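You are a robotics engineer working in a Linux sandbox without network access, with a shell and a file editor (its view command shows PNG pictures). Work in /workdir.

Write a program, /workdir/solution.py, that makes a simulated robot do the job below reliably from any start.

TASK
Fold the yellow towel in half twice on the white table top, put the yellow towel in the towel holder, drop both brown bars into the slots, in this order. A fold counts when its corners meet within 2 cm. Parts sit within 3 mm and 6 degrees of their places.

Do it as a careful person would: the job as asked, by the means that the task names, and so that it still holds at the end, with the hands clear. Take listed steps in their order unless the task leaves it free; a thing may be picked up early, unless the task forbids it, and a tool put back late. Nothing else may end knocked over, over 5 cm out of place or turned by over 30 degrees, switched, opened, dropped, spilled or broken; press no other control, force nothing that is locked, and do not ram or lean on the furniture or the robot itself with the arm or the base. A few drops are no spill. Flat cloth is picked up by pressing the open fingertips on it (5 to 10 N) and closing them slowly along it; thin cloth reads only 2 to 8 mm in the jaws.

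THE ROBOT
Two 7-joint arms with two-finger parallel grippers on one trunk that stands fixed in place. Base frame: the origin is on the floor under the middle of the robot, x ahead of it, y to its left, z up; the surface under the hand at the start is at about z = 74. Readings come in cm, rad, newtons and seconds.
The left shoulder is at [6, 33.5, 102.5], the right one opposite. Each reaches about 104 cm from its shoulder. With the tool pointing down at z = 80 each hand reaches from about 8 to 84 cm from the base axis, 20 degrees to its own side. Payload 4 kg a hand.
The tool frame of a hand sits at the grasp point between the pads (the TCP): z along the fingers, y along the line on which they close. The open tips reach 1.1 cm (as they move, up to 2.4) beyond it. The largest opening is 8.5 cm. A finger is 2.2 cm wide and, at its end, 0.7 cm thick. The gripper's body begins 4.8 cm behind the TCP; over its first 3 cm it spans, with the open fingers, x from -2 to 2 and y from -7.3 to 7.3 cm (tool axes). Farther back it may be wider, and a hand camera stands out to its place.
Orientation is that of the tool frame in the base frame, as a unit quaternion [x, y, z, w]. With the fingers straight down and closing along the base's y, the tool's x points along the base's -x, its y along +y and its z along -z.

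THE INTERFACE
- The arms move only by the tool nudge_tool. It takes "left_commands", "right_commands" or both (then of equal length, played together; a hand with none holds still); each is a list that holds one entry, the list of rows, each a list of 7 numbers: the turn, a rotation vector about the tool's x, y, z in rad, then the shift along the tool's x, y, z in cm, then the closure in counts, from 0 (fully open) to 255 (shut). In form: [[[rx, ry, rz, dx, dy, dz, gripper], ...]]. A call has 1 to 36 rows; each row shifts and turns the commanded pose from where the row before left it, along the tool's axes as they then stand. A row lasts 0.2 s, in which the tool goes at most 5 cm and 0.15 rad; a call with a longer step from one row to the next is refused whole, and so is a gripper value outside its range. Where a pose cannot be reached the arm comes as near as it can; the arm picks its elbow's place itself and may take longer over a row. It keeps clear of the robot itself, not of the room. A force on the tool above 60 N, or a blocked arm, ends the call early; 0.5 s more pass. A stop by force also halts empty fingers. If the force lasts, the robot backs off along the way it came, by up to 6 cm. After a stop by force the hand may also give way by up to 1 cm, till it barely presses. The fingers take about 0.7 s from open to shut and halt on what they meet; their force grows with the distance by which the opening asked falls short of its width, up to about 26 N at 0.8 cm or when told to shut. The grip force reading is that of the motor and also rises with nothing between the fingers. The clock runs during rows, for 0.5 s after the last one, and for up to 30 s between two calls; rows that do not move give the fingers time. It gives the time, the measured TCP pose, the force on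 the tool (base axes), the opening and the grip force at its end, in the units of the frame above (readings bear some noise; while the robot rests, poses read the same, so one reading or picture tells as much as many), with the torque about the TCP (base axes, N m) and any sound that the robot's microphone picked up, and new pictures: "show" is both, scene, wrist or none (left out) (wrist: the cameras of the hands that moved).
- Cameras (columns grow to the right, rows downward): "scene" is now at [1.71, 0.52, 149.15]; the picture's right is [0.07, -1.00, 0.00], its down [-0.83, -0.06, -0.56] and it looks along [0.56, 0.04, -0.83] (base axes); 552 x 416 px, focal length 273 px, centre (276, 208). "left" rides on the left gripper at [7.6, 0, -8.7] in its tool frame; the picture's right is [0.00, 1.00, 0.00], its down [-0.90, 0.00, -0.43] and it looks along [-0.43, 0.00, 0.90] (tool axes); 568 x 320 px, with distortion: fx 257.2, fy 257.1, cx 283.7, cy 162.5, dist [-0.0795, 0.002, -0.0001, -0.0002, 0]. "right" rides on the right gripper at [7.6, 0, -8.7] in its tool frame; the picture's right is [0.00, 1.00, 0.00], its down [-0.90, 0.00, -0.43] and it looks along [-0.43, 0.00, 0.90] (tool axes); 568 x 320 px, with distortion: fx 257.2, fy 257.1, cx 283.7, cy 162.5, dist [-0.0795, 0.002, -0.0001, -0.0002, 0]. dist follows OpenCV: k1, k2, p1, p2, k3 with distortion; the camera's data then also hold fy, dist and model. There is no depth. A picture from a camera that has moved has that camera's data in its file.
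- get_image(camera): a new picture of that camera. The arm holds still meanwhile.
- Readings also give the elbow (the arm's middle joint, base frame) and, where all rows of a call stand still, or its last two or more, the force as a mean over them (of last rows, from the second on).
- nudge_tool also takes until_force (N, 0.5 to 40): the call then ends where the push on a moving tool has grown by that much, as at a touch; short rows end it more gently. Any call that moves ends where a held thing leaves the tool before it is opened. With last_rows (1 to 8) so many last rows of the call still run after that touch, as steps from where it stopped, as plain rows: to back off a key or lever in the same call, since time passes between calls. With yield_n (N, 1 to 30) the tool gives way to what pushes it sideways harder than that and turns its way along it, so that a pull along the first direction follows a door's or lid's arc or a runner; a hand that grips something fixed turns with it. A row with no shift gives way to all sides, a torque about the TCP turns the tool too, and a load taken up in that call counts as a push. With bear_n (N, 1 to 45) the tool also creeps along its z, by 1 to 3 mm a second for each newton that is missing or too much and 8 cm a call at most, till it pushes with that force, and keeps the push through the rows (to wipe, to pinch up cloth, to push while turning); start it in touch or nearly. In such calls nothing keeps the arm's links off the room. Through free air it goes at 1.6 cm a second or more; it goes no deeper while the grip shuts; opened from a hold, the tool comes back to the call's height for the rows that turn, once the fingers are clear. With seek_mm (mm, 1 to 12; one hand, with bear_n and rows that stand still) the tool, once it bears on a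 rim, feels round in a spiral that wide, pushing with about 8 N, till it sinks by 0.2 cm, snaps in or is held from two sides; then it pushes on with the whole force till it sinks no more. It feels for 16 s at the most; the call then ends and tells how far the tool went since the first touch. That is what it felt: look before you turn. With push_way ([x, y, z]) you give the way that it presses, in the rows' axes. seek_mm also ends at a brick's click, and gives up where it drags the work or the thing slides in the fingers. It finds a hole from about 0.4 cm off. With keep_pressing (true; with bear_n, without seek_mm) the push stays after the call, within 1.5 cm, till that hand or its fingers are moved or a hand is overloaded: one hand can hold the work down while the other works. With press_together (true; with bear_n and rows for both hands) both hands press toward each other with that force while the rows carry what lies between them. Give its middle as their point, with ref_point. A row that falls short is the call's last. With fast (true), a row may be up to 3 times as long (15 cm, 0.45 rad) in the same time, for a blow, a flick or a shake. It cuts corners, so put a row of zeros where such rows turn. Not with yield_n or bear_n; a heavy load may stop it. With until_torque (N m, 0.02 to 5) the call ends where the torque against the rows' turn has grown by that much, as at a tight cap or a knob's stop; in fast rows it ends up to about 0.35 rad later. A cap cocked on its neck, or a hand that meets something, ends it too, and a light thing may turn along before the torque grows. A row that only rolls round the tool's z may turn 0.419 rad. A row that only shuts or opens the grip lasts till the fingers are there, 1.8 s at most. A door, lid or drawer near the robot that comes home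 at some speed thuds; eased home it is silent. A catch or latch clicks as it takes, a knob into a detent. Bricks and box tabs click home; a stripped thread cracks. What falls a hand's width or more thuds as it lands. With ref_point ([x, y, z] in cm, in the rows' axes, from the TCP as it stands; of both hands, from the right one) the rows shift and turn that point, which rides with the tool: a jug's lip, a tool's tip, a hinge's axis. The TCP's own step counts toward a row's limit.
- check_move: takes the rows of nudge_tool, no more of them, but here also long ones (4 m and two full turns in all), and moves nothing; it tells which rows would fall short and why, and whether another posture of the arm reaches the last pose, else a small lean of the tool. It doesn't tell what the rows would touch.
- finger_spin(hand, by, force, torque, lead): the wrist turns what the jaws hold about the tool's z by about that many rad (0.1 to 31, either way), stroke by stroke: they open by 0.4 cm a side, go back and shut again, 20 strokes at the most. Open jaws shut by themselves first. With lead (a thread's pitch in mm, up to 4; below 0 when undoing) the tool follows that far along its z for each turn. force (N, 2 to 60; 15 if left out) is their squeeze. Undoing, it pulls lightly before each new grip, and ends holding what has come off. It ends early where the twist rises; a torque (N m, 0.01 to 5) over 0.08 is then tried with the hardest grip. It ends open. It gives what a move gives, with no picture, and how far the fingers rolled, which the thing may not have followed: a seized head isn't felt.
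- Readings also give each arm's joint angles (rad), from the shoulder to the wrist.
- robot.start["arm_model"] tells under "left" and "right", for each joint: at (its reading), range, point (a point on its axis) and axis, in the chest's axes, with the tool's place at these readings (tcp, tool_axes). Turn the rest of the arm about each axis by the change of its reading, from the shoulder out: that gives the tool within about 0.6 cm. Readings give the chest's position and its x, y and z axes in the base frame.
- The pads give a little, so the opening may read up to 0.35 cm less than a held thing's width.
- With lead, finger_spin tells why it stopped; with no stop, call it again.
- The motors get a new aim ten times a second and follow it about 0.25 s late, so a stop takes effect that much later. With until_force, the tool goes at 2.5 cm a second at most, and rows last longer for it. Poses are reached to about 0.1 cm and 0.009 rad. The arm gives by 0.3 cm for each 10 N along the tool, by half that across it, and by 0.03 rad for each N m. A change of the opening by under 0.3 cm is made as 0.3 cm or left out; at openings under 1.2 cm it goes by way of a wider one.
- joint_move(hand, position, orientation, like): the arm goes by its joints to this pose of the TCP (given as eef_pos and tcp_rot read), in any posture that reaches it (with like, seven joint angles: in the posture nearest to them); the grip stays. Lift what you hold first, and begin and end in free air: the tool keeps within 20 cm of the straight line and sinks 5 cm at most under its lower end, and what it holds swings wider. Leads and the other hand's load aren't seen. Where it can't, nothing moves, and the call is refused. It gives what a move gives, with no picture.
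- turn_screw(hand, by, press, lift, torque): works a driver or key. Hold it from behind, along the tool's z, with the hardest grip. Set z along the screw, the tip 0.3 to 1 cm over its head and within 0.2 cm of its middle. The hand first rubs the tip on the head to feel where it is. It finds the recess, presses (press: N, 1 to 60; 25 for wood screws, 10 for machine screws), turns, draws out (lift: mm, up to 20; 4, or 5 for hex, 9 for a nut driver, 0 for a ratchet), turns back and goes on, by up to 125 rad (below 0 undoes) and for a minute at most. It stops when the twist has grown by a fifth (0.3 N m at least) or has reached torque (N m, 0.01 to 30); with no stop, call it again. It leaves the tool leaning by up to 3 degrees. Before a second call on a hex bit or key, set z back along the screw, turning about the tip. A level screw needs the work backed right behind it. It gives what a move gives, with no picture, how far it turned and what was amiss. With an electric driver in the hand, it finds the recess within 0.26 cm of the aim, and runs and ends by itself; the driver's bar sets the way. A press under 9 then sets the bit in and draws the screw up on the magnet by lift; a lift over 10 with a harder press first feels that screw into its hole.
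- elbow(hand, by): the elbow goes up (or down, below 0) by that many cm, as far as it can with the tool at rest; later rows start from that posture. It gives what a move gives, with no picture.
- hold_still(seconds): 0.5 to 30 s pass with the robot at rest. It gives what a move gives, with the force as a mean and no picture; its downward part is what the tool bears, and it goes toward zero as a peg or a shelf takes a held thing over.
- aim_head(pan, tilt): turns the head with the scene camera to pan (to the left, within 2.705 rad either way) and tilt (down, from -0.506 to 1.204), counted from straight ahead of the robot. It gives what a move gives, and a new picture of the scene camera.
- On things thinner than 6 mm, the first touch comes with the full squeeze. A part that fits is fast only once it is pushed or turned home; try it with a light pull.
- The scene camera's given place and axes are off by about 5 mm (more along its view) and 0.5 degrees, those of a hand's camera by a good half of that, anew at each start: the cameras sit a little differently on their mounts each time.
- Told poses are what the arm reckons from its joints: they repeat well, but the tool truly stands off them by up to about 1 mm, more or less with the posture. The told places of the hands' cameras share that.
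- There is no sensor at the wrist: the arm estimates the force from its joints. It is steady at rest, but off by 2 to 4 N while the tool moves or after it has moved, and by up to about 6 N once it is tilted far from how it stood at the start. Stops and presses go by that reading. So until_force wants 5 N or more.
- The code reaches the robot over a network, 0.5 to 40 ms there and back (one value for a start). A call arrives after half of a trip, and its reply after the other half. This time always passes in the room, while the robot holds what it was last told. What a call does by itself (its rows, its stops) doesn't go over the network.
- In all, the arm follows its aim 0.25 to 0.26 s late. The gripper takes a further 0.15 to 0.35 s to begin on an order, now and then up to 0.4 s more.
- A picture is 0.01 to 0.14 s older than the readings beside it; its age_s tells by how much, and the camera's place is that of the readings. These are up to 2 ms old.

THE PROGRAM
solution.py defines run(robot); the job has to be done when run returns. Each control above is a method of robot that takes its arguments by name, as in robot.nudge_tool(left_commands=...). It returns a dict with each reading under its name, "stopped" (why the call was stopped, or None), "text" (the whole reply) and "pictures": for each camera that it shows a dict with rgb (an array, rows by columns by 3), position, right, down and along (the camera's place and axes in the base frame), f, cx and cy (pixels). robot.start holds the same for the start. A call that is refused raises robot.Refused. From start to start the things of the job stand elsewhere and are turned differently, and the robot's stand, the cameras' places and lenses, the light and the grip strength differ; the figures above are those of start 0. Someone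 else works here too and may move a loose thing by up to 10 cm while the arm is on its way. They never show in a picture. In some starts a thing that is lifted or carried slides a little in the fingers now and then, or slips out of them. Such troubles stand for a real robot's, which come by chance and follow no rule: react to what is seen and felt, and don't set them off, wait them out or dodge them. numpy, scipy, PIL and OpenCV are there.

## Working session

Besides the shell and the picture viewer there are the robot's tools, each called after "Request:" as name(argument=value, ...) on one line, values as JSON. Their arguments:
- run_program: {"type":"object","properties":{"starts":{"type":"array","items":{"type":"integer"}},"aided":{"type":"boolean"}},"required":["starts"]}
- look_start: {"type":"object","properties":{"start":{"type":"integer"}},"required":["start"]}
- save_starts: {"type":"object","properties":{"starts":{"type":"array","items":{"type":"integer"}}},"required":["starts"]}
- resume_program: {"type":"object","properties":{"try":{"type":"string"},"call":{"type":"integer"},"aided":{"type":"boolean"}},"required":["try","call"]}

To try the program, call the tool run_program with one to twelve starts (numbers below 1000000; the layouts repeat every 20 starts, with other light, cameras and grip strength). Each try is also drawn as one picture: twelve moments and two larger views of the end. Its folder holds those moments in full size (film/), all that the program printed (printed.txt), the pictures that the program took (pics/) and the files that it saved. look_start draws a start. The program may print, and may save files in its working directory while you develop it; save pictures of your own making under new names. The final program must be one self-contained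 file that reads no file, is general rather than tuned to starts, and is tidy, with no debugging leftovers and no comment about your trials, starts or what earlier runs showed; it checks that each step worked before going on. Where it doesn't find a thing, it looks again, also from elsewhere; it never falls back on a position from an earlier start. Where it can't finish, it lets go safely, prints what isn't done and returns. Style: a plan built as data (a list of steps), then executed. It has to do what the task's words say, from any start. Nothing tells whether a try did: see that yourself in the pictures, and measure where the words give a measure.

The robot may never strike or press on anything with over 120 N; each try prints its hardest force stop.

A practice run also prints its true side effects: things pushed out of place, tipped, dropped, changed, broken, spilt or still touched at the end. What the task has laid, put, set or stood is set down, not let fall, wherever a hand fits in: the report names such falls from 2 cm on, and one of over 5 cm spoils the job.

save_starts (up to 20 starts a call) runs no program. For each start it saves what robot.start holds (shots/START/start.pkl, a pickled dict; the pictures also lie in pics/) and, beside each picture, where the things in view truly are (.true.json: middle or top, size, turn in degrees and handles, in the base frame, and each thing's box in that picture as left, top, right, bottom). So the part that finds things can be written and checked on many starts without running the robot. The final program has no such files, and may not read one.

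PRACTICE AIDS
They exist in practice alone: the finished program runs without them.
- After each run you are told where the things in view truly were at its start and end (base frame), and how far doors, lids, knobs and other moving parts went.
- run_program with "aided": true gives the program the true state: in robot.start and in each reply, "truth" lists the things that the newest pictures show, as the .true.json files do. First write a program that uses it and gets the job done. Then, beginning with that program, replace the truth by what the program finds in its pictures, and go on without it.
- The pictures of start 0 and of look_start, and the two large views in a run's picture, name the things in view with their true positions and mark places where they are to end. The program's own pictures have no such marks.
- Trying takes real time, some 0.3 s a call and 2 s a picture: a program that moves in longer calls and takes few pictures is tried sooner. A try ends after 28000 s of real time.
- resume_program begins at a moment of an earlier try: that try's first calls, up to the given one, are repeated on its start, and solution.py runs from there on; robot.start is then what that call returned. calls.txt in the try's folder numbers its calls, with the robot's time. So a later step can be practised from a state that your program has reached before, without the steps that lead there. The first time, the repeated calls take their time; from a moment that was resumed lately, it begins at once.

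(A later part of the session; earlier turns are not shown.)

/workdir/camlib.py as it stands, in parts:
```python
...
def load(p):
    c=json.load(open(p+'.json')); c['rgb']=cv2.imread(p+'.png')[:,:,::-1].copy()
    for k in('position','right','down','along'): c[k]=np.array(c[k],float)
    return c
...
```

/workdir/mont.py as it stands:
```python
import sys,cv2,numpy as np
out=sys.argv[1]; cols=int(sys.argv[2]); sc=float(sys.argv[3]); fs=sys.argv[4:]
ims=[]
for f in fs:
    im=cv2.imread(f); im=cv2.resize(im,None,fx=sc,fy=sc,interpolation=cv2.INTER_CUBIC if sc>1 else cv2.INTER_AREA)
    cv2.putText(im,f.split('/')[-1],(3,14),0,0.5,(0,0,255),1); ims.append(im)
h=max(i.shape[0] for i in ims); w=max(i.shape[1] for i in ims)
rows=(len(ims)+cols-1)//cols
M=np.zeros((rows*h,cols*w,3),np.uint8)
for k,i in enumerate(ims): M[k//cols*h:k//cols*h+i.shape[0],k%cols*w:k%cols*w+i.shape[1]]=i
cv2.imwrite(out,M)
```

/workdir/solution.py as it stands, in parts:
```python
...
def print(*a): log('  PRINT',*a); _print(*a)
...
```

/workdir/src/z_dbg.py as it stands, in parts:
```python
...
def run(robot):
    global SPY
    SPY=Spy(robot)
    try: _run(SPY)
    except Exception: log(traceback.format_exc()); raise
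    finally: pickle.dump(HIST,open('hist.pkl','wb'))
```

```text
truly, at the start (base frame, cm): yellow towel middle [55.1, -5.0, 74.1], its own corners [[71.3, 14.7, 74.1], [42.1, 16.8, 74.1], [39.0, -24.5, 74.1], [68.2, -26.9, 74.1]], 100% lying open; white table top top [63.5, -26.5, 74.0], turned 90.0 degrees; towel holder top [49.0, 30.5, 74.8], turned 90.0 degrees; holder bar middle [43.9, -32.1, 75.0], turned 178.0 degrees; holder bar middle [52.3, -42.3, 75.0], turned 153.0 degrees; towel holder middle [49.0, 30.5, 77.0], turned -90.0 degrees; teal mailer left inner wall middle [43.5, -48.8, 74.1], turned to 0.0 degrees (shut 90.0, open 0.0); teal mailer left wall top middle [43.5, -51.7, 74.1], turned to 0.0 degrees (shut 90.0, open 0.0); teal mailer left outer wall middle [43.5, -54.7, 74.1], turned to -0.0 degrees (shut 90.0, open 0.0); teal mailer left back ear middle [51.4, -55.4, 74.1], turned to 0.0 degrees (shut 90.0, open 0.0); teal mailer left front ear middle [35.6, -55.4, 74.1], turned to -0.0 degrees (shut 90.0, open 0.0); teal mailer left lid wing middle [59.6, -56.6, 74.1], turned to 0.0 degrees (shut 90.0, open 0.0)
truly, at the end (base frame, cm): yellow towel middle [49.0, 32.4, 75.2], its own corners [[38.8, 38.3, 75.2], [38.4, 38.8, 74.9], [38.6, 39.5, 75.1], [40.7, 40.1, 75.4]], 27% lying open; white table top top [63.5, -26.5, 74.0], turned 90.0 degrees; towel holder top [49.1, 30.6, 74.8], turned 89.0 degrees; holder bar middle [55.1, 30.6, 79.0], turned 89.0 degrees; holder bar middle [54.8, 30.4, 81.0], turned 90.0 degrees; teal mailer left front ear middle [35.6, -55.4, 74.1], turned to -0.0 degrees (shut 90.0, open 0.0); teal mailer front wall middle [35.5, -66.0, 74.1], turned to 0.0 degrees (shut 90.0, open 0.0); teal mailer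 left outer wall middle [43.5, -54.7, 74.1], turned to -0.0 degrees (shut 90.0, open 0.0); teal mailer left wall top middle [43.5, -51.7, 74.1], turned to 0.0 degrees (shut 90.0, open 0.0); teal mailer middle [43.5, -66.0, 74.1], turned -90.0 degrees; teal mailer left inner wall middle [43.5, -48.8, 74.1], turned to 0.0 degrees (shut 90.0, open 0.0); teal mailer left back ear middle [51.4, -55.4, 74.1], turned to 0.0 degrees (shut 90.0, open 0.0); teal mailer back wall middle [51.6, -66.0, 74.1], turned to -0.0 degrees (shut 90.0, open 0.0); teal mailer right front ear middle [35.6, -76.6, 74.1], turned to -0.0 degrees (shut 90.0, open 0.0); teal mailer right outer wall middle [43.5, -77.2, 74.1], turned to -0.0 degrees (shut 90.0, open 0.0); teal mailer right wall top middle [43.5, -80.2, 74.1], turned to 0.0 degrees (shut 90.0, open 0.0)
truly, parts that move: teal mailer left inner wall turns from 90 (shut) to 0 (open) degrees: 0 at the start, 0 to 0 on the way, 0 at the end; teal mailer left wall top turns from 90 (shut) to 0 (open) degrees: 0 at the start, 0 to 0 on the way, 0 at the end; teal mailer left outer wall turns from 90 (shut) to 0 (open) degrees: -0 at the start, -0 to -0 on the way, -0 at the end; teal mailer left back ear turns from 90 (shut) to 0 (open) degrees: 0 at the start, 0 to 0 on the way, 0 at the end; teal mailer left front ear turns from 90 (shut) to 0 (open) degrees: -0 at the start, -0 to -0 on the way, -0 at the end; teal mailer left lid wing turns from 90 (shut) to 0 (open) degrees: 0 at the start, 0 to 0 on the way, 0 at the end; teal mailer back wall turns from 90 (shut) to 0 (open) degrees: -0 at the start, -0 to -0 on the way, -0 at the end; teal mailer front wall turns from 90 (shut) to 0 (open) degrees: 0 at the start, 0 to 0 on the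 way, 0 at the end
find the towel and the holder: the holder did not show in the same place in all looks
find the towel and the holder: the holder did not show in the same place in all looks
fold the towel in half: stopped in row 4 (right hand): the held thing left the tool; the commanded pose is now the measured one
set a bar into the far slots: stopped in row 3 (left hand): it sank and bears again, or is held from two sides; the commanded pose is now the measured one
set a bar into the near slots: the bar is not where it was seen
set a bar into the near slots: it found no way there; nothing moved
set a bar into the near slots: it found no way there; nothing moved
set a bar into the near slots: it found no way there; nothing moved
Not done: set a bar into the near slots

start 14: the program ran to its end; ended at 295 s after 173 calls; force stops 0; side effects: none; picture: runs/014_start14/film.png
truly, at the start (base frame, cm): yellow towel middle [55.0, -1.2, 74.1], its own corners [[72.2, 17.6, 74.1], [43.1, 21.3, 74.1], [37.9, -19.8, 74.1], [66.9, -23.7, 74.1]], 100% lying open; white table top top [63.5, -21.5, 74.0], turned 90.0 degrees; towel holder top [49.0, 35.5, 74.8], turned 90.0 degrees; holder bar middle [47.3, -28.1, 75.0], turned -175.0 degrees; holder bar middle [59.0, -37.7, 75.0], turned 164.0 degrees; towel holder middle [49.0, 35.5, 77.0], turned -90.0 degrees; teal mailer left inner wall middle [43.5, -43.8, 74.1], turned to 0.0 degrees (shut 90.0, open 0.0); teal mailer left wall top middle [43.5, -46.7, 74.1], turned to 0.0 degrees (shut 90.0, open 0.0)
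truly, at the end (base frame, cm): yellow towel middle [49.2, 37.4, 75.3], its own corners [[38.4, 43.3, 75.4], [39.5, 43.8, 74.9], [39.1, 44.9, 75.1], [39.4, 45.0, 75.3]], 27% lying open; white table top top [63.5, -21.5, 74.0], turned 90.0 degrees; towel holder top [48.9, 35.5, 74.8], turned 90.0 degrees; holder bar middle [54.9, 35.5, 79.0], turned -90.0 degrees; holder bar middle [59.0, -37.7, 75.0], turned 164.0 degrees; teal mailer front wall middle [35.5, -61.0, 74.1], turned to 0.0 degrees (shut 90.0, open 0.0); teal mailer left front ear middle [35.6, -50.4, 74.1], turned to -0.0 degrees (shut 90.0, open 0.0); teal mailer middle [43.5, -61.0, 74.1], turned -90.0 degrees; teal mailer left outer wall middle [43.5, -49.7, 74.1], turned to -0.0 degrees (shut 90.0, open 0.0); teal mailer left wall top middle [43.5, -46.7, 74.1], turned to 0.0 degrees (shut 90.0, open 0.0); teal mailer right front ear middle [35.6, -71.6, 74.1], turned to -0.0 degrees (shut 90.0, open 0.0); teal mailer back wall middle [51.6, -61.0, 74.1], turned to -0.0 degrees (shut 90.0, open 0.0); teal mailer left inner wall middle [43.5, -43.8, 74.1], turned to 0.0 degrees (shut 90.0, open 0.0); teal mailer right outer wall middle [43.5, -72.2, 74.1], turned to -0.0 degrees (shut 90.0, open 0.0); teal mailer left back ear middle [51.4, -50.4, 74.1], turned to 0.0 degrees (shut 90.0, open 0.0); teal mailer right wall top middle [43.5, -75.2, 74.1], turned to 0.0 degrees (shut 90.0, open 0.0)
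truly, parts that move: teal mailer left inner wall turns from 90 (shut) to 0 (open) degrees: 0 at the start, 0 to 0 on the way, 0 at the end; teal mailer left wall top turns from 90 (shut) to 0 (open) degrees: 0 at the start, 0 to 0 on the way, 0 at the end; teal mailer left outer wall turns from 90 (shut) to 0 (open) degrees: -0 at the start, -0 to -0 on the way, -0 at the end; teal mailer left back ear turns from 90 (shut) to 0 (open) degrees: 0 at the start, 0 to 0 on the way, 0 at the end; teal mailer left front ear turns from 90 (shut) to 0 (open) degrees: -0 at the start, -0 to -0 on the way, -0 at the end; teal mailer left lid wing turns from 90 (shut) to 0 (open) degrees: 0 at the start, 0 to 0 on the way, 0 at the end; teal mailer back wall turns from 90 (shut) to 0 (open) degrees: -0 at the start, -0 to -0 on the way, -0 at the end; teal mailer front wall turns from 90 (shut) to 0 (open) degrees: 0 at the start, 0 to 0 on the way, 0 at the end
set a bar into the near slots: the bar is not where it was seen
set a bar into the near slots: the bar is not where it was seen
set a bar into the near slots: the bar is not where it was seen
set a bar into the near slots: the bar is not where it was seen
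Not done: set a bar into the near slots

start 16: the program ran to its end; ended at 288 s after 169 calls; force stops 0; side effects: none; picture: runs/014_start16/film.png
truly, at the start (base frame, cm): yellow towel middle [43.5, 0.1, 74.1], its own corners [[58.2, 20.9, 74.1], [28.9, 20.9, 74.1], [28.8, -20.4, 74.1], [58.1, -20.8, 74.1]], 99% lying open; white table top top [58.5, -21.5, 74.0], turned 90.0 degrees; towel holder top [44.0, 35.5, 74.8], turned 90.0 degrees; holder bar middle [53.2, -25.1, 75.0], turned 180.0 degrees; holder bar middle [56.6, -37.9, 75.0], turned 20.0 degrees; towel holder middle [44.0, 35.5, 77.0], turned -90.0 degrees; teal mailer left inner wall middle [38.5, -43.8, 74.1], turned to 0.0 degrees (shut 90.0, open 0.0); teal mailer left wall top middle [38.5, -46.7, 74.1], turned to 0.0 degrees (shut 90.0, open 0.0); teal mailer left back ear middle [46.4, -50.4, 74.1], turned to 0.0 degrees (shut 90.0, open 0.0); teal mailer left lid wing middle [54.6, -51.6, 74.1], turned to 0.0 degrees (shut 90.0, open 0.0); teal mailer left outer wall middle [38.5, -49.7, 74.1], turned to -0.0 degrees (shut 90.0, open 0.0); teal mailer left front ear middle [30.6, -50.4, 74.1], turned to -0.0 degrees (shut 90.0, open 0.0)
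truly, at the end (base frame, cm): white table top top [58.5, -21.5, 74.0], turned 90.0 degrees; holder bar middle [49.9, 35.5, 79.0], turned 90.0 degrees; holder bar middle [56.6, -37.9, 75.0], turned 20.0 degrees; teal mailer left inner wall middle [38.5, -43.8, 74.1], turned to 0.0 degrees (shut 90.0, open 0.0); teal mailer left wall top middle [38.5, -46.7, 74.1], turned to 0.0 degrees (shut 90.0, open 0.0); teal mailer left outer wall middle [38.5, -49.7, 74.1], turned to -0.0 degrees (shut 90.0, open 0.0); teal mailer front wall middle [30.5, -61.0, 74.1], turned to 0.0 degrees (shut 90.0, open 0.0); teal mailer left back ear middle [46.4, -50.4, 74.1], turned to 0.0 degrees (shut 90.0, open 0.0); teal mailer middle [38.5, -61.0, 74.1], turned -90.0 degrees; teal mailer left lid wing middle [54.6, -51.6, 74.1], turned to 0.0 degrees (shut 90.0, open 0.0); teal mailer back wall middle [46.6, -61.0, 74.1], turned to -0.0 degrees (shut 90.0, open 0.0)
truly, parts that move: teal mailer left inner wall turns from 90 (shut) to 0 (open) degrees: 0 at the start, 0 to 0 on the way, 0 at the end; teal mailer left wall top turns from 90 (shut) to 0 (open) degrees: 0 at the start, 0 to 0 on the way, 0 at the end; teal mailer left back ear turns from 90 (shut) to 0 (open) degrees: 0 at the start, 0 to 0 on the way, 0 at the end; teal mailer left lid wing turns from 90 (shut) to 0 (open) degrees: 0 at the start, 0 to 0 on the way, 0 at the end; teal mailer left outer wall turns from 90 (shut) to 0 (open) degrees: -0 at the start, -0 to -0 on the way, -0 at the end; teal mailer left front ear turns from 90 (shut) to 0 (open) degrees: -0 at the start, -0 to -0 on the way, -0 at the end; teal mailer front wall turns from 90 (shut) to 0 (open) degrees: 0 at the start, 0 to 0 on the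 way, 0 at the end; teal mailer back wall turns from 90 (shut) to 0 (open) degrees: -0 at the start, -0 to -0 on the way, -0 at the end
set a bar into the near slots: a hand fell short of its pose
set a bar into the near slots: the bar is not where it was seen
set a bar into the near slots: the bar is not where it was seen
set a bar into the near slots: the bar is not where it was seen
Not done: set a bar into the near slots

start 17: the program ran to its end; ended at 376 s after 226 calls; force stops 0; side effects: none; picture: runs/014_start17/film.png
truly, at the start (base frame, cm): yellow towel middle [51.5, -1.2, 74.1], its own corners [[61.2, 22.3, 74.1], [32.8, 15.8, 74.1], [41.8, -24.5, 74.1], [70.4, -18.3, 74.1]], 100% lying open; white table top top [58.5, -21.5, 74.0], turned 90.0 degrees; towel holder top [44.0, 35.5, 74.8], turned 90.0 degrees; holder bar middle [52.3, -28.3, 75.0], turned 177.0 degrees; holder bar middle [44.3, -38.2, 75.0], turned 167.0 degrees; towel holder middle [44.0, 35.5, 77.0], turned -90.0 degrees; teal mailer left inner wall middle [38.5, -43.8, 74.1], turned to 0.0 degrees (shut 90.0, open 0.0); teal mailer left wall top middle [38.5, -46.8, 74.1], turned to 0.0 degrees (shut 90.0, open 0.0); teal mailer left back ear middle [46.4, -50.4, 74.1], turned to 0.0 degrees (shut 90.0, open 0.0); teal mailer left lid wing middle [54.6, -51.6, 74.1], turned to 0.0 degrees (shut 90.0, open 0.0); teal mailer left outer wall middle [38.5, -49.7, 74.1], turned to -0.0 degrees (shut 90.0, open 0.0)
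truly, at the end (base frame, cm): yellow towel middle [43.5, 42.1, 75.1], its own corners [[33.2, 49.2, 75.3], [34.0, 49.6, 74.9], [35.0, 50.9, 74.9], [34.9, 51.0, 75.1]], 28% lying open; white table top top [58.5, -21.5, 74.0], turned 90.0 degrees; towel holder top [43.3, 39.6, 74.8], turned 83.0 degrees; holder bar middle [49.2, 38.8, 79.0], turned 83.0 degrees; holder bar middle [37.7, 39.2, 78.7], turned 85.0 degrees; towel holder middle [43.3, 39.6, 77.0], turned -97.0 degrees; teal mailer middle [38.5, -61.0, 74.1], turned -90.0 degrees; teal mailer front wall middle [30.5, -61.0, 74.1], turned to 0.0 degrees (shut 90.0, open 0.0); teal mailer left outer wall middle [38.5, -49.7, 74.1], turned to -0.0 degrees (shut 90.0, open 0.0); teal mailer left front ear middle [30.6, -50.4, 74.1], turned to -0.0 degrees (shut 90.0, open 0.0); teal mailer back wall middle [46.6, -61.0, 74.1], turned to -0.0 degrees (shut 90.0, open 0.0); teal mailer left wall top middle [38.5, -46.8, 74.1], turned to 0.0 degrees (shut 90.0, open 0.0); teal mailer left back ear middle [46.4, -50.4, 74.1], turned to 0.0 degrees (shut 90.0, open 0.0); teal mailer right outer wall middle [38.5, -72.3, 74.1], turned to -0.0 degrees (shut 90.0, open 0.0); teal mailer left inner wall middle [38.5, -43.8, 74.1], turned to 0.0 degrees (shut 90.0, open 0.0); teal mailer right front ear middle [30.6, -71.6, 74.1], turned to -0.0 degrees (shut 90.0, open 0.0)
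truly, parts that move: teal mailer left inner wall turns from 90 (shut) to 0 (open) degrees: 0 at the start, 0 to 0 on the way, 0 at the end; teal mailer left wall top turns from 90 (shut) to 0 (open) degrees: 0 at the start, 0 to 0 on the way, 0 at the end; teal mailer left back ear turns from 90 (shut) to 0 (open) degrees: 0 at the start, 0 to 0 on the way, 0 at the end; teal mailer left lid wing turns from 90 (shut) to 0 (open) degrees: 0 at the start, 0 to 0 on the way, 0 at the end; teal mailer left outer wall turns from 90 (shut) to 0 (open) degrees: -0 at the start, -0 to -0 on the way, -0 at the end; teal mailer left front ear turns from 90 (shut) to 0 (open) degrees: -0 at the start, -0 to -0 on the way, -0 at the end; teal mailer back wall turns from 90 (shut) to 0 (open) degrees: -0 at the start, -0 to -0 on the way, -0 at the end; teal mailer front wall turns from 90 (shut) to 0 (open) degrees: 0 at the start, 0 to 0 on the way, 0 at the end
set a bar into the far slots: stopped in row 5 (left hand): the held thing left the tool; the commanded pose is now the measured one
set a bar into the near slots: a hand fell short of its pose
Done.

start 18: the program ran to its end; ended at 330 s after 199 calls; force stops 0; side effects: none; picture: runs/014_start18/film.png
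truly, at the start (base frame, cm): yellow towel middle [38.2, 4.9, 74.1], its own corners [[54.9, 24.1, 74.1], [25.8, 27.1, 74.1], [21.5, -14.0, 74.1], [50.6, -17.4, 74.1]], 100% lying open; white table top top [53.5, -16.5, 74.0], turned 90.0 degrees; towel holder top [39.0, 40.5, 74.8], turned 90.0 degrees; holder bar middle [48.7, -23.0, 75.0], turned 176.0 degrees; holder bar middle [47.7, -30.1, 75.0], turned -177.0 degrees; towel holder middle [39.0, 40.5, 77.0], turned -90.0 degrees
truly, at the end (base frame, cm): white table top top [53.5, -16.5, 74.0], turned 90.0 degrees; holder bar middle [46.5, -3.0, 75.0], turned -119.0 degrees; towel holder middle [38.9, 40.5, 77.0], turned -90.0 degrees
truly, parts that move: teal mailer left inner wall turns from 90 (shut) to 0 (open) degrees: 0 at the start, 0 to 0 on the way, 0 at the end; teal mailer left wall top turns from 90 (shut) to 0 (open) degrees: 0 at the start, 0 to 0 on the way, 0 at the end; teal mailer left outer wall turns from 90 (shut) to 0 (open) degrees: -0 at the start, -0 to -0 on the way, -0 at the end; teal mailer left front ear turns from 90 (shut) to 0 (open) degrees: -0 at the start, -0 to -0 on the way, -0 at the end; teal mailer left back ear turns from 90 (shut) to 0 (open) degrees: 0 at the start, 0 to 0 on the way, 0 at the end; teal mailer left lid wing turns from 90 (shut) to 0 (open) degrees: 0 at the start, 0 to 0 on the way, 0 at the end; teal mailer front wall turns from 90 (shut) to 0 (open) degrees: 0 at the start, 0 to 0 on the way, 0 at the end; teal mailer back wall turns from 90 (shut) to 0 (open) degrees: -0 at the start, -0 to -0 on the way, -0 at the end
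set a bar into the far slots: stopped in row 3 (left hand): the held thing left the tool; the commanded pose is now the measured one
set a bar into the near slots: stopped in row 16 (right hand): the held thing left the tool; the commanded pose is now the measured one
set a bar into the near slots: the bar is not where it was seen
set a bar into the near slots: the bar is not where it was seen
set a bar into the near slots: the bar is not where it was seen
Not done: set a bar into the near slots

start 19: the program ran to its end; ended at 362 s after 209 calls; force stops 0; side effects: none; picture: runs/014_start19/film.png
truly, at the start (base frame, cm): yellow towel middle [51.5, -7.7, 74.1], its own corners [[64.4, 14.3, 74.1], [35.2, 11.8, 74.1], [38.6, -29.4, 74.1], [67.8, -27.3, 74.1]], 100% lying open; white table top top [68.5, -26.5, 74.0], turned 90.0 degrees; towel holder top [54.0, 30.5, 74.8], turned 90.0 degrees; holder bar middle [63.5, -36.1, 75.0], turned 171.0 degrees; holder bar middle [63.6, -43.4, 75.0], turned -178.0 degrees; teal mailer left inner wall middle [48.5, -48.8, 74.1], turned to 0.0 degrees (shut 90.0, open 0.0); teal mailer left wall top middle [48.5, -51.7, 74.1], turned to 0.0 degrees (shut 90.0, open 0.0); teal mailer left outer wall middle [48.5, -54.7, 74.1], turned to -0.0 degrees (shut 90.0, open 0.0); teal mailer left back ear middle [56.4, -55.4, 74.1], turned to 0.0 degrees (shut 90.0, open 0.0); teal mailer left lid wing middle [64.6, -56.6, 74.1], turned to 0.0 degrees (shut 90.0, open 0.0); teal mailer left front ear middle [40.6, -55.4, 74.1], turned to -0.0 degrees (shut 90.0, open 0.0); towel holder middle [54.0, 30.5, 77.0], turned -90.0 degrees; teal mailer back wall middle [56.6, -66.0, 74.1], turned to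 -0.0 degrees (shut 90.0, open 0.0); teal mailer middle [48.5, -66.0, 74.1], turned -90.0 degrees; teal mailer lid middle [64.5, -66.0, 74.1], turned to -0.0 degrees (shut 90.0, open 0.0); teal mailer front wall middle [40.5, -66.0, 74.1], turned to 0.0 degrees (shut 90.0, open 0.0)
truly, at the end (base frame, cm): yellow towel middle [59.0, 34.2, 76.0], its own corners [[43.9, 39.8, 74.9], [45.7, 35.0, 74.9], [67.2, 31.1, 74.9], [65.6, 34.8, 74.9]], 29% lying open; white table top top [68.5, -26.5, 74.0], turned 90.0 degrees; towel holder top [54.0, 30.5, 74.8], turned 90.0 degrees; holder bar middle [60.0, 30.4, 79.0], turned 90.0 degrees; holder bar middle [48.0, 30.5, 79.0], turned -90.0 degrees; towel holder middle [54.0, 30.5, 77.0], turned -90.0 degrees; teal mailer left front ear middle [40.6, -55.4, 74.1], turned to -0.0 degrees (shut 90.0, open 0.0); teal mailer front wall middle [40.5, -66.0, 74.1], turned to 0.0 degrees (shut 90.0, open 0.0); teal mailer left outer wall middle [48.5, -54.7, 74.1], turned to -0.0 degrees (shut 90.0, open 0.0); teal mailer left wall top middle [48.5, -51.7, 74.1], turned to 0.0 degrees (shut 90.0, open 0.0); teal mailer middle [48.5, -66.0, 74.1], turned -90.0 degrees; teal mailer left inner wall middle [48.5, -48.8, 74.1], turned to 0.0 degrees (shut 90.0, open 0.0); teal mailer right front ear middle [40.6, -76.6, 74.1], turned to -0.0 degrees (shut 90.0, open 0.0); teal mailer left back ear middle [56.4, -55.4, 74.1], turned to 0.0 degrees (shut 90.0, open 0.0); teal mailer back wall middle [56.6, -66.0, 74.1], turned to -0.0 degrees (shut 90.0, open 0.0); teal mailer right outer wall middle [48.5, -77.2, 74.1], turned to -0.0 degrees (shut 90.0, open 0.0)
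truly, parts that move: teal mailer left inner wall turns from 90 (shut) to 0 (open) degrees: 0 at the start, 0 to 0 on the way, 0 at the end; teal mailer left wall top turns from 90 (shut) to 0 (open) degrees: 0 at the start, 0 to 0 on the way, 0 at the end; teal mailer left outer wall turns from 90 (shut) to 0 (open) degrees: -0 at the start, -0 to -0 on the way, -0 at the end; teal mailer left back ear turns from 90 (shut) to 0 (open) degrees: 0 at the start, 0 to 0 on the way, 0 at the end; teal mailer left lid wing turns from 90 (shut) to 0 (open) degrees: 0 at the start, 0 to 0 on the way, 0 at the end; teal mailer left front ear turns from 90 (shut) to 0 (open) degrees: -0 at the start, -0 to -0 on the way, -0 at the end; teal mailer back wall turns from 90 (shut) to 0 (open) degrees: -0 at the start, -0 to -0 on the way, -0 at the end; teal mailer lid turns from 90 (shut) to 0 (open) degrees: -0 at the start, -0 to -0 on the way, -0 at the end
set a bar into the far slots: the bar is not in the fingers
Done.
```

```bash
cd /workdir; for s in 2 3 5 7 10 13 14 16 17 18 19; do echo "== $s"; grep -E "towel sides|pinched|gaps|stowed|mount" runs/014_start$s/log.txt | awk '/gaps/{g=g" "$3"/"$4; next} {if(g!=""){print "     gaps" g; g=""}; print}' | sed -E 's/own \[.*\]\] //' | cut -c1-130; done
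```

```text
== 2
  mount [-0.1,-0.22,0.38] [-0.14,-0.3,0.09]
 #27 towel sides [28.4,41.8,30.2,42.0] mid-err [-0.0,-0.0] F1 41.7 41.4 M 51.0 top 75.0
     gaps 0.29/0.29
   #35 pinched far 38.2 near 37.8 left 29.9 right 29.5
     gaps 0.29/0.29 0.29/0.29
 #46 towel sides [20.6,29.7,20.5,30.0] mid-err [-0.2,0.0] F1 0.5 1.4 M 30.0 top 75.4
     gaps 0.35/0.29
   #53 pinched far 1.2 near 1.8 left 26.5 right 28.3
     gaps 0.35/0.29 0.35/0.29
 #64 towel sides [24.0,20.2,20.2,19.7] mid-err [0.9,1.6] F1 12.7 14.8 M 15.5 top 77.3
     gaps 0.99/0.51 0.35/0.24 0.35/0.24 0.35/0.24
 #85 stowed M 16.6 mid [3.5,3.1] top 79.2
== 3
  mount [0.01,0.27,-0.06] [0.09,-0.14,0.08]
 #27 towel sides [28.7,42.0,29.5,41.9] mid-err [0.1,-0.0] F1 41.7 41.4 M 50.9 top 75.0
     gaps 0.28/0.24
   #35 pinched far 38.1 near 37.9 left 29.9 right 29.4
     gaps 0.28/0.24 0.28/0.24
 #46 towel sides [20.7,29.8,20.7,29.8] mid-err [-0.2,-0.1] F1 0.6 1.2 M 30.0 top 75.4
     gaps 0.44/0.28
   #53 pinched far 0.5 near 1.0 left 26.4 right 26.3
     gaps 0.44/0.24 0.44/0.24
 #64 towel sides [21.0,20.8,21.2,17.8] mid-err [0.5,1.5] F1 12.3 12.1 M 13.2 top 78.1
     gaps 0.48/0.36 0.36/0.24 0.36/0.24 0.36/0.24
 #85 stowed M 16.0 mid [3.3,3.1] top 78.1
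== 5
  mount [0.25,-0.15,0.07] [-0.13,0.12,-0.5]
 #27 towel sides [28.6,40.9,30.3,42.2] mid-err [-0.1,-0.4] F1 41.7 41.4 M 50.9 top 75.0
     gaps 0.25/0.87
   #35 pinched far 38.0 near 37.8 left 30.0 right 29.5
     gaps 0.25/0.87 0.25/0.29
 #46 towel sides [20.7,29.9,21.0,29.9] mid-err [-0.3,-0.3] F1 1.0 1.7 M 30.5 top 75.5
     gaps 0.25/0.29
   #53 pinched far 0.7 near 1.3 left 26.2 right 26.5
     gaps 0.25/0.25 0.25/0.25
 #64 towel sides [28.5,13.9,21.5,21.5] mid-err [0.9,-0.3] F1 24.4 13.2 M 24.4 top 78.5
     gaps 0.87/0.25 0.84/0.25 0.84/0.25 0.84/0.25
 #85 stowed M 30.8 mid [4.8,3.1] top 80.9
== 7
  mount [-0.36,0.07,-0.25] [-0.0,-0.04,0.21]
 #27 towel sides [28.5,42.0,29.9,41.8] mid-err [0.2,0.1] F1 41.7 41.4 M 50.9 top 75.0
     gaps 0.23/0.23
   #35 pinched far 38.3 near 37.9 left 30.0 right 29.5
     gaps 0.23/0.23 0.23/0.23
 #46 towel sides [20.5,29.5,20.8,29.9] mid-err [-0.2,0.1] F1 0.6 1.2 M 29.9 top 75.5
     gaps 0.23/0.31
   #53 pinched far 0.5 near 0.7 left 26.0 right 26.2
     gaps 0.23/0.31 0.23/0.31
 #64 towel sides [21.7,15.4,20.3,15.6] mid-err [0.1,-0.4] F1 0.6 2.1 M 2.8 top 77.3
     gaps 0.35/0.47 0.35/0.39 0.35/0.39 0.35/0.39
 #85 stowed M 3.3 mid [1.1,2.3] top 78.0
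== 10
  mount [0.24,0.08,-0.11] [-0.08,0.19,-0.48]
 #27 towel sides [28.5,42.2,30.4,41.8] mid-err [-0.2,-0.0] F1 41.7 41.4 M 50.9 top 75.0
     gaps 0.24/0.24
   #35 pinched far 38.1 near 37.7 left 29.9 right 29.5
     gaps 0.24/0.24 0.24/0.24
 #46 towel sides [20.9,29.6,20.8,30.0] mid-err [-0.3,-0.1] F1 0.4 0.8 M 30.0 top 75.2
     gaps 0.36/0.36
   #53 pinched far 0.4 near 0.7 left 26.5 right 26.3
     gaps 0.36/0.36 0.36/0.36
 #64 towel sides [21.0,15.3,21.5,15.3] mid-err [-0.3,-0.2] F1 0.3 0.9 M 1.4 top 75.7
     gaps 0.4/0.76 0.36/0.72 0.36/0.68 0.36/0.68
 #85 stowed M 0.8 mid [-0.2,2.4] top 76.8
== 13
  mount [-0.15,0.32,-0.13] [-0.03,0.14,-0.62]
 #76 towel sides [28.5,42.2,29.9,41.6] mid-err [0.0,0.1] F1 41.7 41.4 M 50.9 top 75.0
     gaps 0.35/0.74
   #84 pinched far 38.2 near 37.8 left 30.0 right 29.5
 #97 towel sides [29.4,37.8,30.1,33.7] mid-err [-0.6,-0.1] F1 33.4 36.8 M 46.2 top 77.1
     gaps 0.35/0.27
   #105 pinched far 30.0 near 32.2 left 29.9 right 29.6
     gaps 0.31/0.27 0.31/0.27
 #116 towel sides [20.4,30.2,20.9,29.7] mid-err [0.1,0.2] F1 1.5 1.2 M 30.3 top 75.6
     gaps 0.86/0.47
   #123 pinched far 2.1 near 0.8 left 25.4 right 26.1
     gaps 0.35/0.47 0.35/0.47
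 #134 towel sides [21.2,15.9,20.9,14.7] mid-err [-0.1,0.3] F1 2.6 1.0 M 2.6 top 75.9
     gaps 0.43/0.62 0.39/0.59 0.39/0.47 0.39/0.47
 #155 stowed M 2.6 mid [-0.1,1.9] top 76.5
== 14
  mount [-0.3,-0.26,0.07] [0.33,0.14,0.01]
 #27 towel sides [28.4,42.0,30.2,41.8] mid-err [-0.1,-0.1] F1 41.6 41.4 M 50.9 top 75.0
     gaps 0.29/0.32
   #35 pinched far 38.1 near 37.9 left 30.0 right 29.5
     gaps 0.29/0.29 0.29/0.29
 #46 towel sides [20.6,29.8,20.9,30.1] mid-err [-0.3,0.0] F1 0.4 1.0 M 29.9 top 75.2
     gaps 0.29/0.43
   #53 pinched far 1.7 near 0.7 left 24.8 right 26.0
     gaps 0.24/0.43 0.24/0.43
 #64 towel sides [21.2,16.0,20.7,15.1] mid-err [-0.3,0.2] F1 1.6 1.0 M 1.6 top 76.1
     gaps 1.08/0.53 0.32/0.4 0.32/0.4 0.32/0.4
 #85 stowed M 2.0 mid [0.2,1.9] top 78.1
== 16
  mount [0.17,0.09,0.19] [0.28,-0.21,-0.06]
 #27 towel sides [28.4,42.0,30.1,41.8] mid-err [0.1,0.1] F1 41.7 41.3 M 50.9 top 75.0
     gaps 0.29/0.29
   #35 pinched far 38.3 near 37.5 left 29.9 right 29.5
     gaps 0.29/0.25 0.29/0.25
 #46 towel sides [20.7,29.8,20.7,30.0] mid-err [0.2,0.1] F1 0.5 0.7 M 29.9 top 75.6
     gaps 0.43/0.83
   #53 pinched far 1.0 near 0.7 left 25.9 right 26.3
     gaps 0.4/0.5 0.4/0.5
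 #64 towel sides [21.7,15.7,21.2,15.3] mid-err [-0.1,0.5] F1 1.5 0.9 M 1.6 top 76.3
     gaps 0.43/1.12 0.32/1.04 0.32/1.04 0.32/1.04
 #85 stowed M 13.0 mid [2.3,2.8] top 78.8
== 17
  mount [-0.08,0.11,-0.29] [0.04,0.08,-0.37]
 #27 towel sides [28.7,42.0,29.7,41.8] mid-err [-0.1,-0.0] F1 41.6 41.3 M 50.8 top 75.0
     gaps 0.28/0.28
   #35 pinched far 38.1 near 37.9 left 29.9 right 29.5
     gaps 0.28/0.28 0.28/0.28
 #46 towel sides [20.9,30.0,20.6,30.0] mid-err [-0.3,0.0] F1 0.3 1.0 M 29.8 top 75.3
     gaps 0.4/0.32
   #53 pinched far 0.4 near 0.7 left 26.2 right 26.4
     gaps 0.4/0.32 0.4/0.32
 #64 towel sides [21.1,15.2,21.3,15.3] mid-err [-0.3,-0.2] F1 0.4 2.1 M 2.8 top 77.0
     gaps 0.72/0.68 0.64/0.36 0.64/0.36 0.64/0.36
 #85 stowed M 2.5 mid [-0.2,2.6] top 76.7
== 18
  mount [-0.2,-0.13,-0.15] [-0.0,0.12,0.02]
 #27 towel sides [28.5,42.0,30.0,41.8] mid-err [0.1,-0.1] F1 41.7 41.3 M 50.9 top 75.0
     gaps 0.27/0.27
   #35 pinched far 38.3 near 37.8 left 30.0 right 29.4
     gaps 0.27/0.27 0.27/0.27
 #46 towel sides [20.7,29.8,20.7,30.0] mid-err [-0.2,0.1] F1 0.3 1.0 M 30.0 top 75.3
     gaps 0.67/0.44
   #53 pinched far 0.4 near 0.8 left 26.6 right 26.4
     gaps 0.36/0.4 0.36/0.4
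 #64 towel sides [20.9,15.3,21.3,15.3] mid-err [-0.2,-0.2] F1 0.3 2.2 M 2.8 top 76.8
     gaps 1.01/0.67 0.97/0.48 1.01/0.48 1.01/0.48
 #85 stowed M 2.1 mid [-0.3,2.4] top 76.5
== 19
  mount [0.06,-0.04,0.02] [0.01,-0.18,0.36]
 #27 towel sides [28.8,42.2,29.3,41.7] mid-err [0.2,0.0] F1 41.7 41.3 M 50.9 top 75.0
     gaps 0.29/0.25
   #35 pinched far 37.9 near 38.0 left 29.9 right 29.5
     gaps 0.25/0.25 0.25/0.25
 #46 towel sides [20.7,30.2,20.8,30.1] mid-err [0.3,0.0] F1 1.0 1.2 M 30.5 top 75.9
     gaps 0.25/0.25
   #53 pinched far 0.3 near 1.0 left 26.4 right 26.8
     gaps 0.25/0.25 0.25/0.25
 #64 towel sides [25.8,16.1,21.4,18.9] mid-err [0.1,0.7] F1 20.3 15.6 M 20.3 top 78.8
     gaps 0.36/0.29 0.25/0.25 0.25/0.25 0.25/0.25
 #85 stowed M 24.9 mid [4.9,3.6] top 81.5
```

```bash
cd /workdir && cat > pic.py <<'EOF'
import pickle,glob,sys
def pics(run):
    """call number -> {camera: path without extension}"""
    H=pickle.load(open(f'/workdir/runs/{run}/hist.pkl','rb')); out={}; F=sorted(set(f.split('/')[-1][:3] for f in glob.glob(f'/workdir/runs/{run}/pics/*.png')))
    W=[h for h in H if h['pic']]
    assert len(W)==len(F)-1,(len(W),len(F))
    for h,f in zip(W,F[1:]): h['file']={c:f'/workdir/runs/{run}/pics/{f}_{c}' for c in h['pic']}; out[h['n']]=h
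    return H,out
EOF
ls runs/014_start3/pics | grep png | tr '\n' ' ' | cut -c1-400; python3 mont.py v/a.png 3 0.8 runs/014_start{3,19,7,17,18,10}/pics/064_left.png runs/014_start{3,19,17}/pics/053_right.png
```

```text
000_left.png 000_right.png 000_scene.png 002_scene.png 004_scene.png 010_left.png 013_left.png 017_left.png 020_left.png 024_left.png 027_left.png 033_left.png 036_left.png 043_right.png 058_left.png 062_left.png 068_right.png 082_left.png 086_left.png 097_left.png 109_left.png 111_scene.png 116_right.png 135_left.png 143_left.png 148_scene.png 152_left.png 159_left.png 166_scene.png 170_left.png [ WARN:0@0.009] global loadsave.cpp:275 findDecoder imread_('runs/014_start3/pics/064_left.png'): can't open/read file: check file path/integrity
Traceback (most recent call last):
  File "/workdir/mont.py", line 5, in <module>
    im=cv2.imread(f); im=cv2.resize(im,None,fx=sc,fy=sc,interpolation=cv2.INTER_CUBIC if sc>1 else cv2.INTER_AREA)
                         ~~~~~~~~~~^^^^^^^^^^^^^^^^^^^^^^^^^^^^^^^^^^^^^^^^^^^^^^^^^^^^^^^^^^^^^^^^^^^^^^^^^^^^^^^
cv2.error: OpenCV(4.12.0) /io/opencv/modules/imgproc/src/resize.cpp:4208: error: (-215:Assertion failed) !ssize.empty() in function 'resize'
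```

View /workdir/v/a.png

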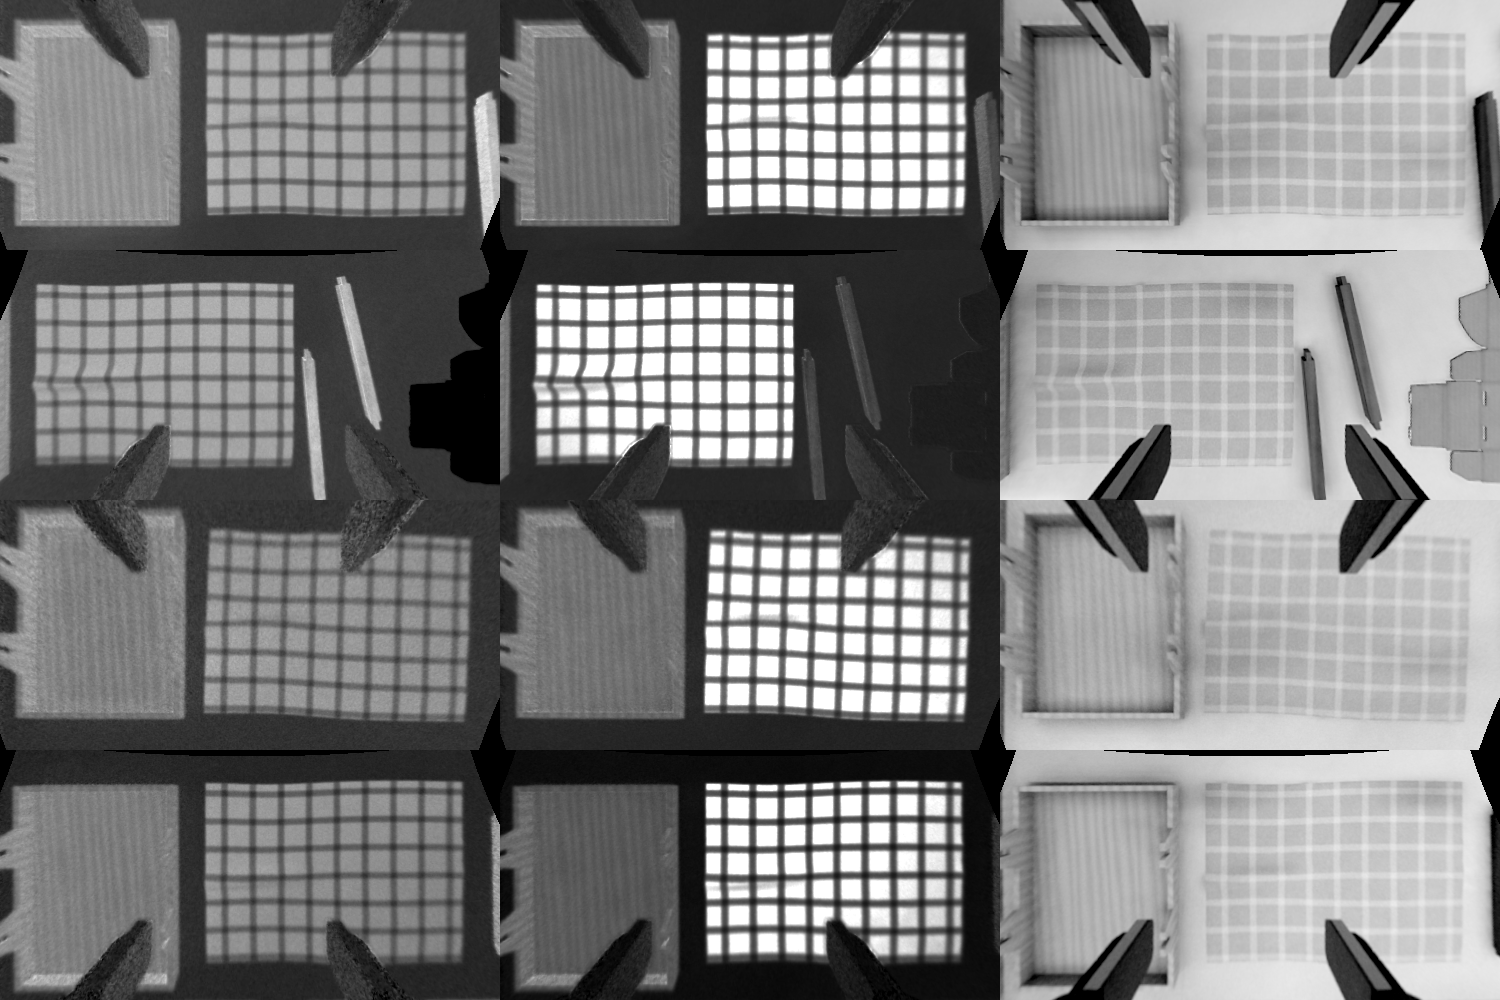

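```bash
cd /workdir && cat > show.py <<'EOF'
# show.py cols scale run:call ...   (picture at or just before that call)
import sys,cv2,numpy as np
from pic import pics
cols=int(sys.argv[1]); sc=float(sys.argv[2]); ims=[]
for a in sys.argv[3:]:
    run,n,*crop=a.split(':'); r,s=run.split('_'); H,P=pics(f'{r}_start{s}'); k=max(x for x in P if x<=int(n)); f=list(P[k]['file'].values())[0]
    im=cv2.imread(f+'.png')
    if crop: x0,y0,x1,y1=map(int,crop[0].split(',')); im=im[y0:y1,x0:x1]
    im=cv2.resize(im,None,fx=sc,fy=sc,interpolation=cv2.INTER_CUBIC if sc>1 else cv2.INTER_AREA); cv2.putText(im,f'{run}:{k}',(3,14),0,0.5,(0,0,255),1); ims.append(im)
h=max(i.shape[0] for i in ims); w=max(i.shape[1] for i in ims); M=np.zeros((-(-len(ims)//cols)*h,cols*w,3),np.uint8)
for k,i in enumerate(ims): M[k//cols*h:k//cols*h+i.shape[0],k%cols*w:k%cols*w+i.shape[1]]=i
cv2.imwrite('/workdir/v/a.png',M)
EOF
rm v/a.png; python3 show.py 3 1.3 014_{3,19,7,17,18,10}:64:130,0,440,240 014_{3,19,17}:53:130,40,440,280
```

```text
(no output)
```

View /workdir/v/a.png

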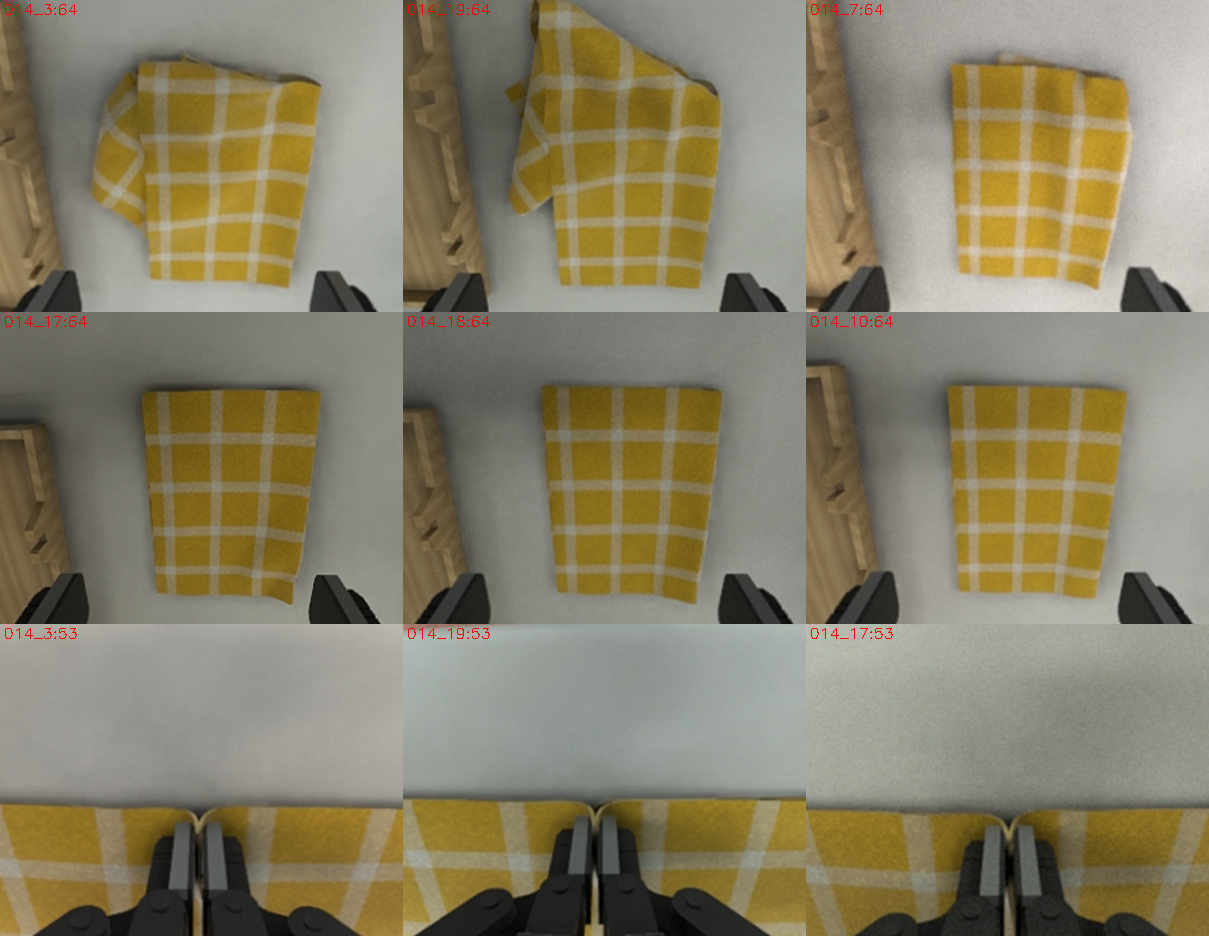

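```bash
cd /workdir && for r in 009_start0 010_start5 011_start0 012_start0; do echo "== $r"; grep -nE "pinch[0-9]*\(b,m|^VAR|^  +[0-9]+:\(" runs/$r/solution.py | cut -c1-260; done; python3 - <<'EOF'
import pickle,glob,numpy as np,re
for run in('011','012','013'):
    o=[]
    for f in sorted(glob.glob(f'runs/{run}_*/hist.pkl')):
        h=pickle.load(open(f,'rb')); tags=[t for t,_ in h]
        if 'F2 up' not in tags: continue
        i=tags.index('F2 lift'); a=h[i-1][1]; e=h[tags.index('F2 up')][1]
        T=lambda r:np.array([t for t in r['truth'] if t['name']=='yellow towel'][0]['own_corners'])
        c=T(a); d=np.linalg.norm(c[:,None]-c[None],axis=2); c=T(e); M=np.linalg.norm(c[:,None]-c[None],axis=2).max()
        o.append('%s:%.2f/%.2f %.1f %.1f M%.1f'%(re.findall(r'start(\d+)',f)[0],a['left_finger_gap'],a['right_finger_gap'],d[0,1],d[3,2],M))
    print(run,' | '.join(o))
EOF
```

```text
== 009_start0
== 010_start5
243:VAR=[(0,15,1.2,0),(0,15,0.8,4),(0,0,0.5,4),(0,45,1.0,0),(45,45,1.0,0),(45,55,1.0,4),(0,45,1.0,4)]
257:        pinch3(b,m,ang,S,gap); lift3(b,m,ang,S,97,W+[8,0,0],np.pi/2,'F1 '); series(W+[-8,0,0],S,21-gap/2+.3,'F1 ')
261:        pinch3(b,m,ang,S,gap); lift3(b,m,ang,S,92,W+[8,0,0],np.pi/2,'F2 '); series(W+[-2,0,0],S,15-gap/2+.3,'F2 ')
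266:        pinch3(b,m,ang,S,gap); lift3(b,m,ang,S,91,W+[12,0,0],np.pi/2,'F1 '); series(W+[-1,0,0],S,15-gap/2+.3,'F1 ')
272:        pinch3(b,m,ang,S,gap); lift3(b,m,ang,S,97,W+[14,0,0],np.pi/2,'F2 '); series(W+[-4,0,0],S,21-gap/2+.3,'F2 ')
== 011_start0
286:VAR={0:(4.4,4.9,'a'),5:(5,4.9,'a'),7:(4.4,4.9,'a'),3:(5,4.9,'a'),1:(4.4,4.9,'a'),14:(5,8.5,'a'),
287:     12:(4.4,4.9,'b'),6:(5,8.5,'b'),10:(5,4.9,'c'),15:(4.4,8.5,'c'),11:(5,4.9,'d'),19:(4.4,4.9,'d')}
295:    pinch4(b,m,ang,S,gap,8); lift4(b,m,ang,S,95,tag)
308:    pinch4(b,m,ang,S,g1); lift4(b,m,ang,S,98,'F1 ')
315:    pinch4(b,m,ang,S,g2); lift4(b,m,ang,S,92,'F2 ')
== 012_start0
321:VAR={0:(4.3,0.3),5:(4.3,0.45),7:(3.9,0.3),3:(3.9,0.45),1:(4.7,0.3),14:(4.7,0.45),
322:     12:(4.3,0.3),6:(4.3,0.45),10:(4.3,0.15),15:(4.3,0.6),11:(7.6,0.3),19:(7.6,0.45)}
339:    pinch5(b,m,ang,S,4.6); lift4(b,m,ang,S,98,'F1 ')
346:    pinch5(b,m,ang,S,4.9); lift4(b,m,ang,S,92,'F2 ')
011 0:0.00/0.20 16.9 11.4 M26.8 | 1:0.39/0.48 26.6 26.5 M1.3 | 10:0.36/0.65 25.9 26.4 M2.2 | 11:0.36/0.44 26.7 26.5 M1.8 | 12:0.29/0.47 26.8 26.5 M1.2 | 14:0.40/1.03 22.6 23.0 M16.7 | 15:0.34/0.68 22.3 22.9 M2.7 | 19:0.36/0.51 26.8 26.6 M1.3 | 3:0.00/0.64 13.9 3.5 M15.9 | 5:0.36/0.40 26.4 26.4 M1.6 | 6:0.35/0.40 23.6 24.6 M3.0
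012 0:0.40/0.53 26.8 26.4 M1.3 | 1:0.45/0.45 26.5 26.4 M1.1 | 10:0.43/0.40 25.3 26.0 M1.5 | 11:0.32/0.60 26.0 25.9 M1.8 | 12:0.36/0.50 26.8 26.6 M1.2 | 14:0.89/0.84 26.5 26.2 M1.6 | 15:0.46/0.61 26.7 26.6 M1.2 | 19:0.55/0.80 26.2 26.3 M1.6 | 3:0.36/0.72 26.5 26.5 M1.7 | 5:0.32/0.51 26.7 26.5 M1.2 | 6:0.35/0.55 26.7 26.5 M1.2
013 0:0.92/0.40 25.5 25.9 M1.7 | 1:0.39/0.39 26.5 26.3 M1.1 | 10:0.40/0.40 26.6 26.4 M1.1 | 11:0.32/0.36 26.5 26.3 M1.3 | 12:0.40/0.50 26.7 26.4 M1.1 | 14:0.36/0.48 26.7 26.4 M1.2 | 15:0.46/0.42 26.5 26.4 M1.2 | 19:0.36/0.40 26.6 26.3 M1.1 | 3:0.32/0.76 26.6 26.4 M2.2 | 5:0.40/0.40 26.5 26.4 M1.0 | 6:0.35/0.47 26.6 26.4 M1.8 | 7:0.35/0.39 26.6 26.4 M1.2
```

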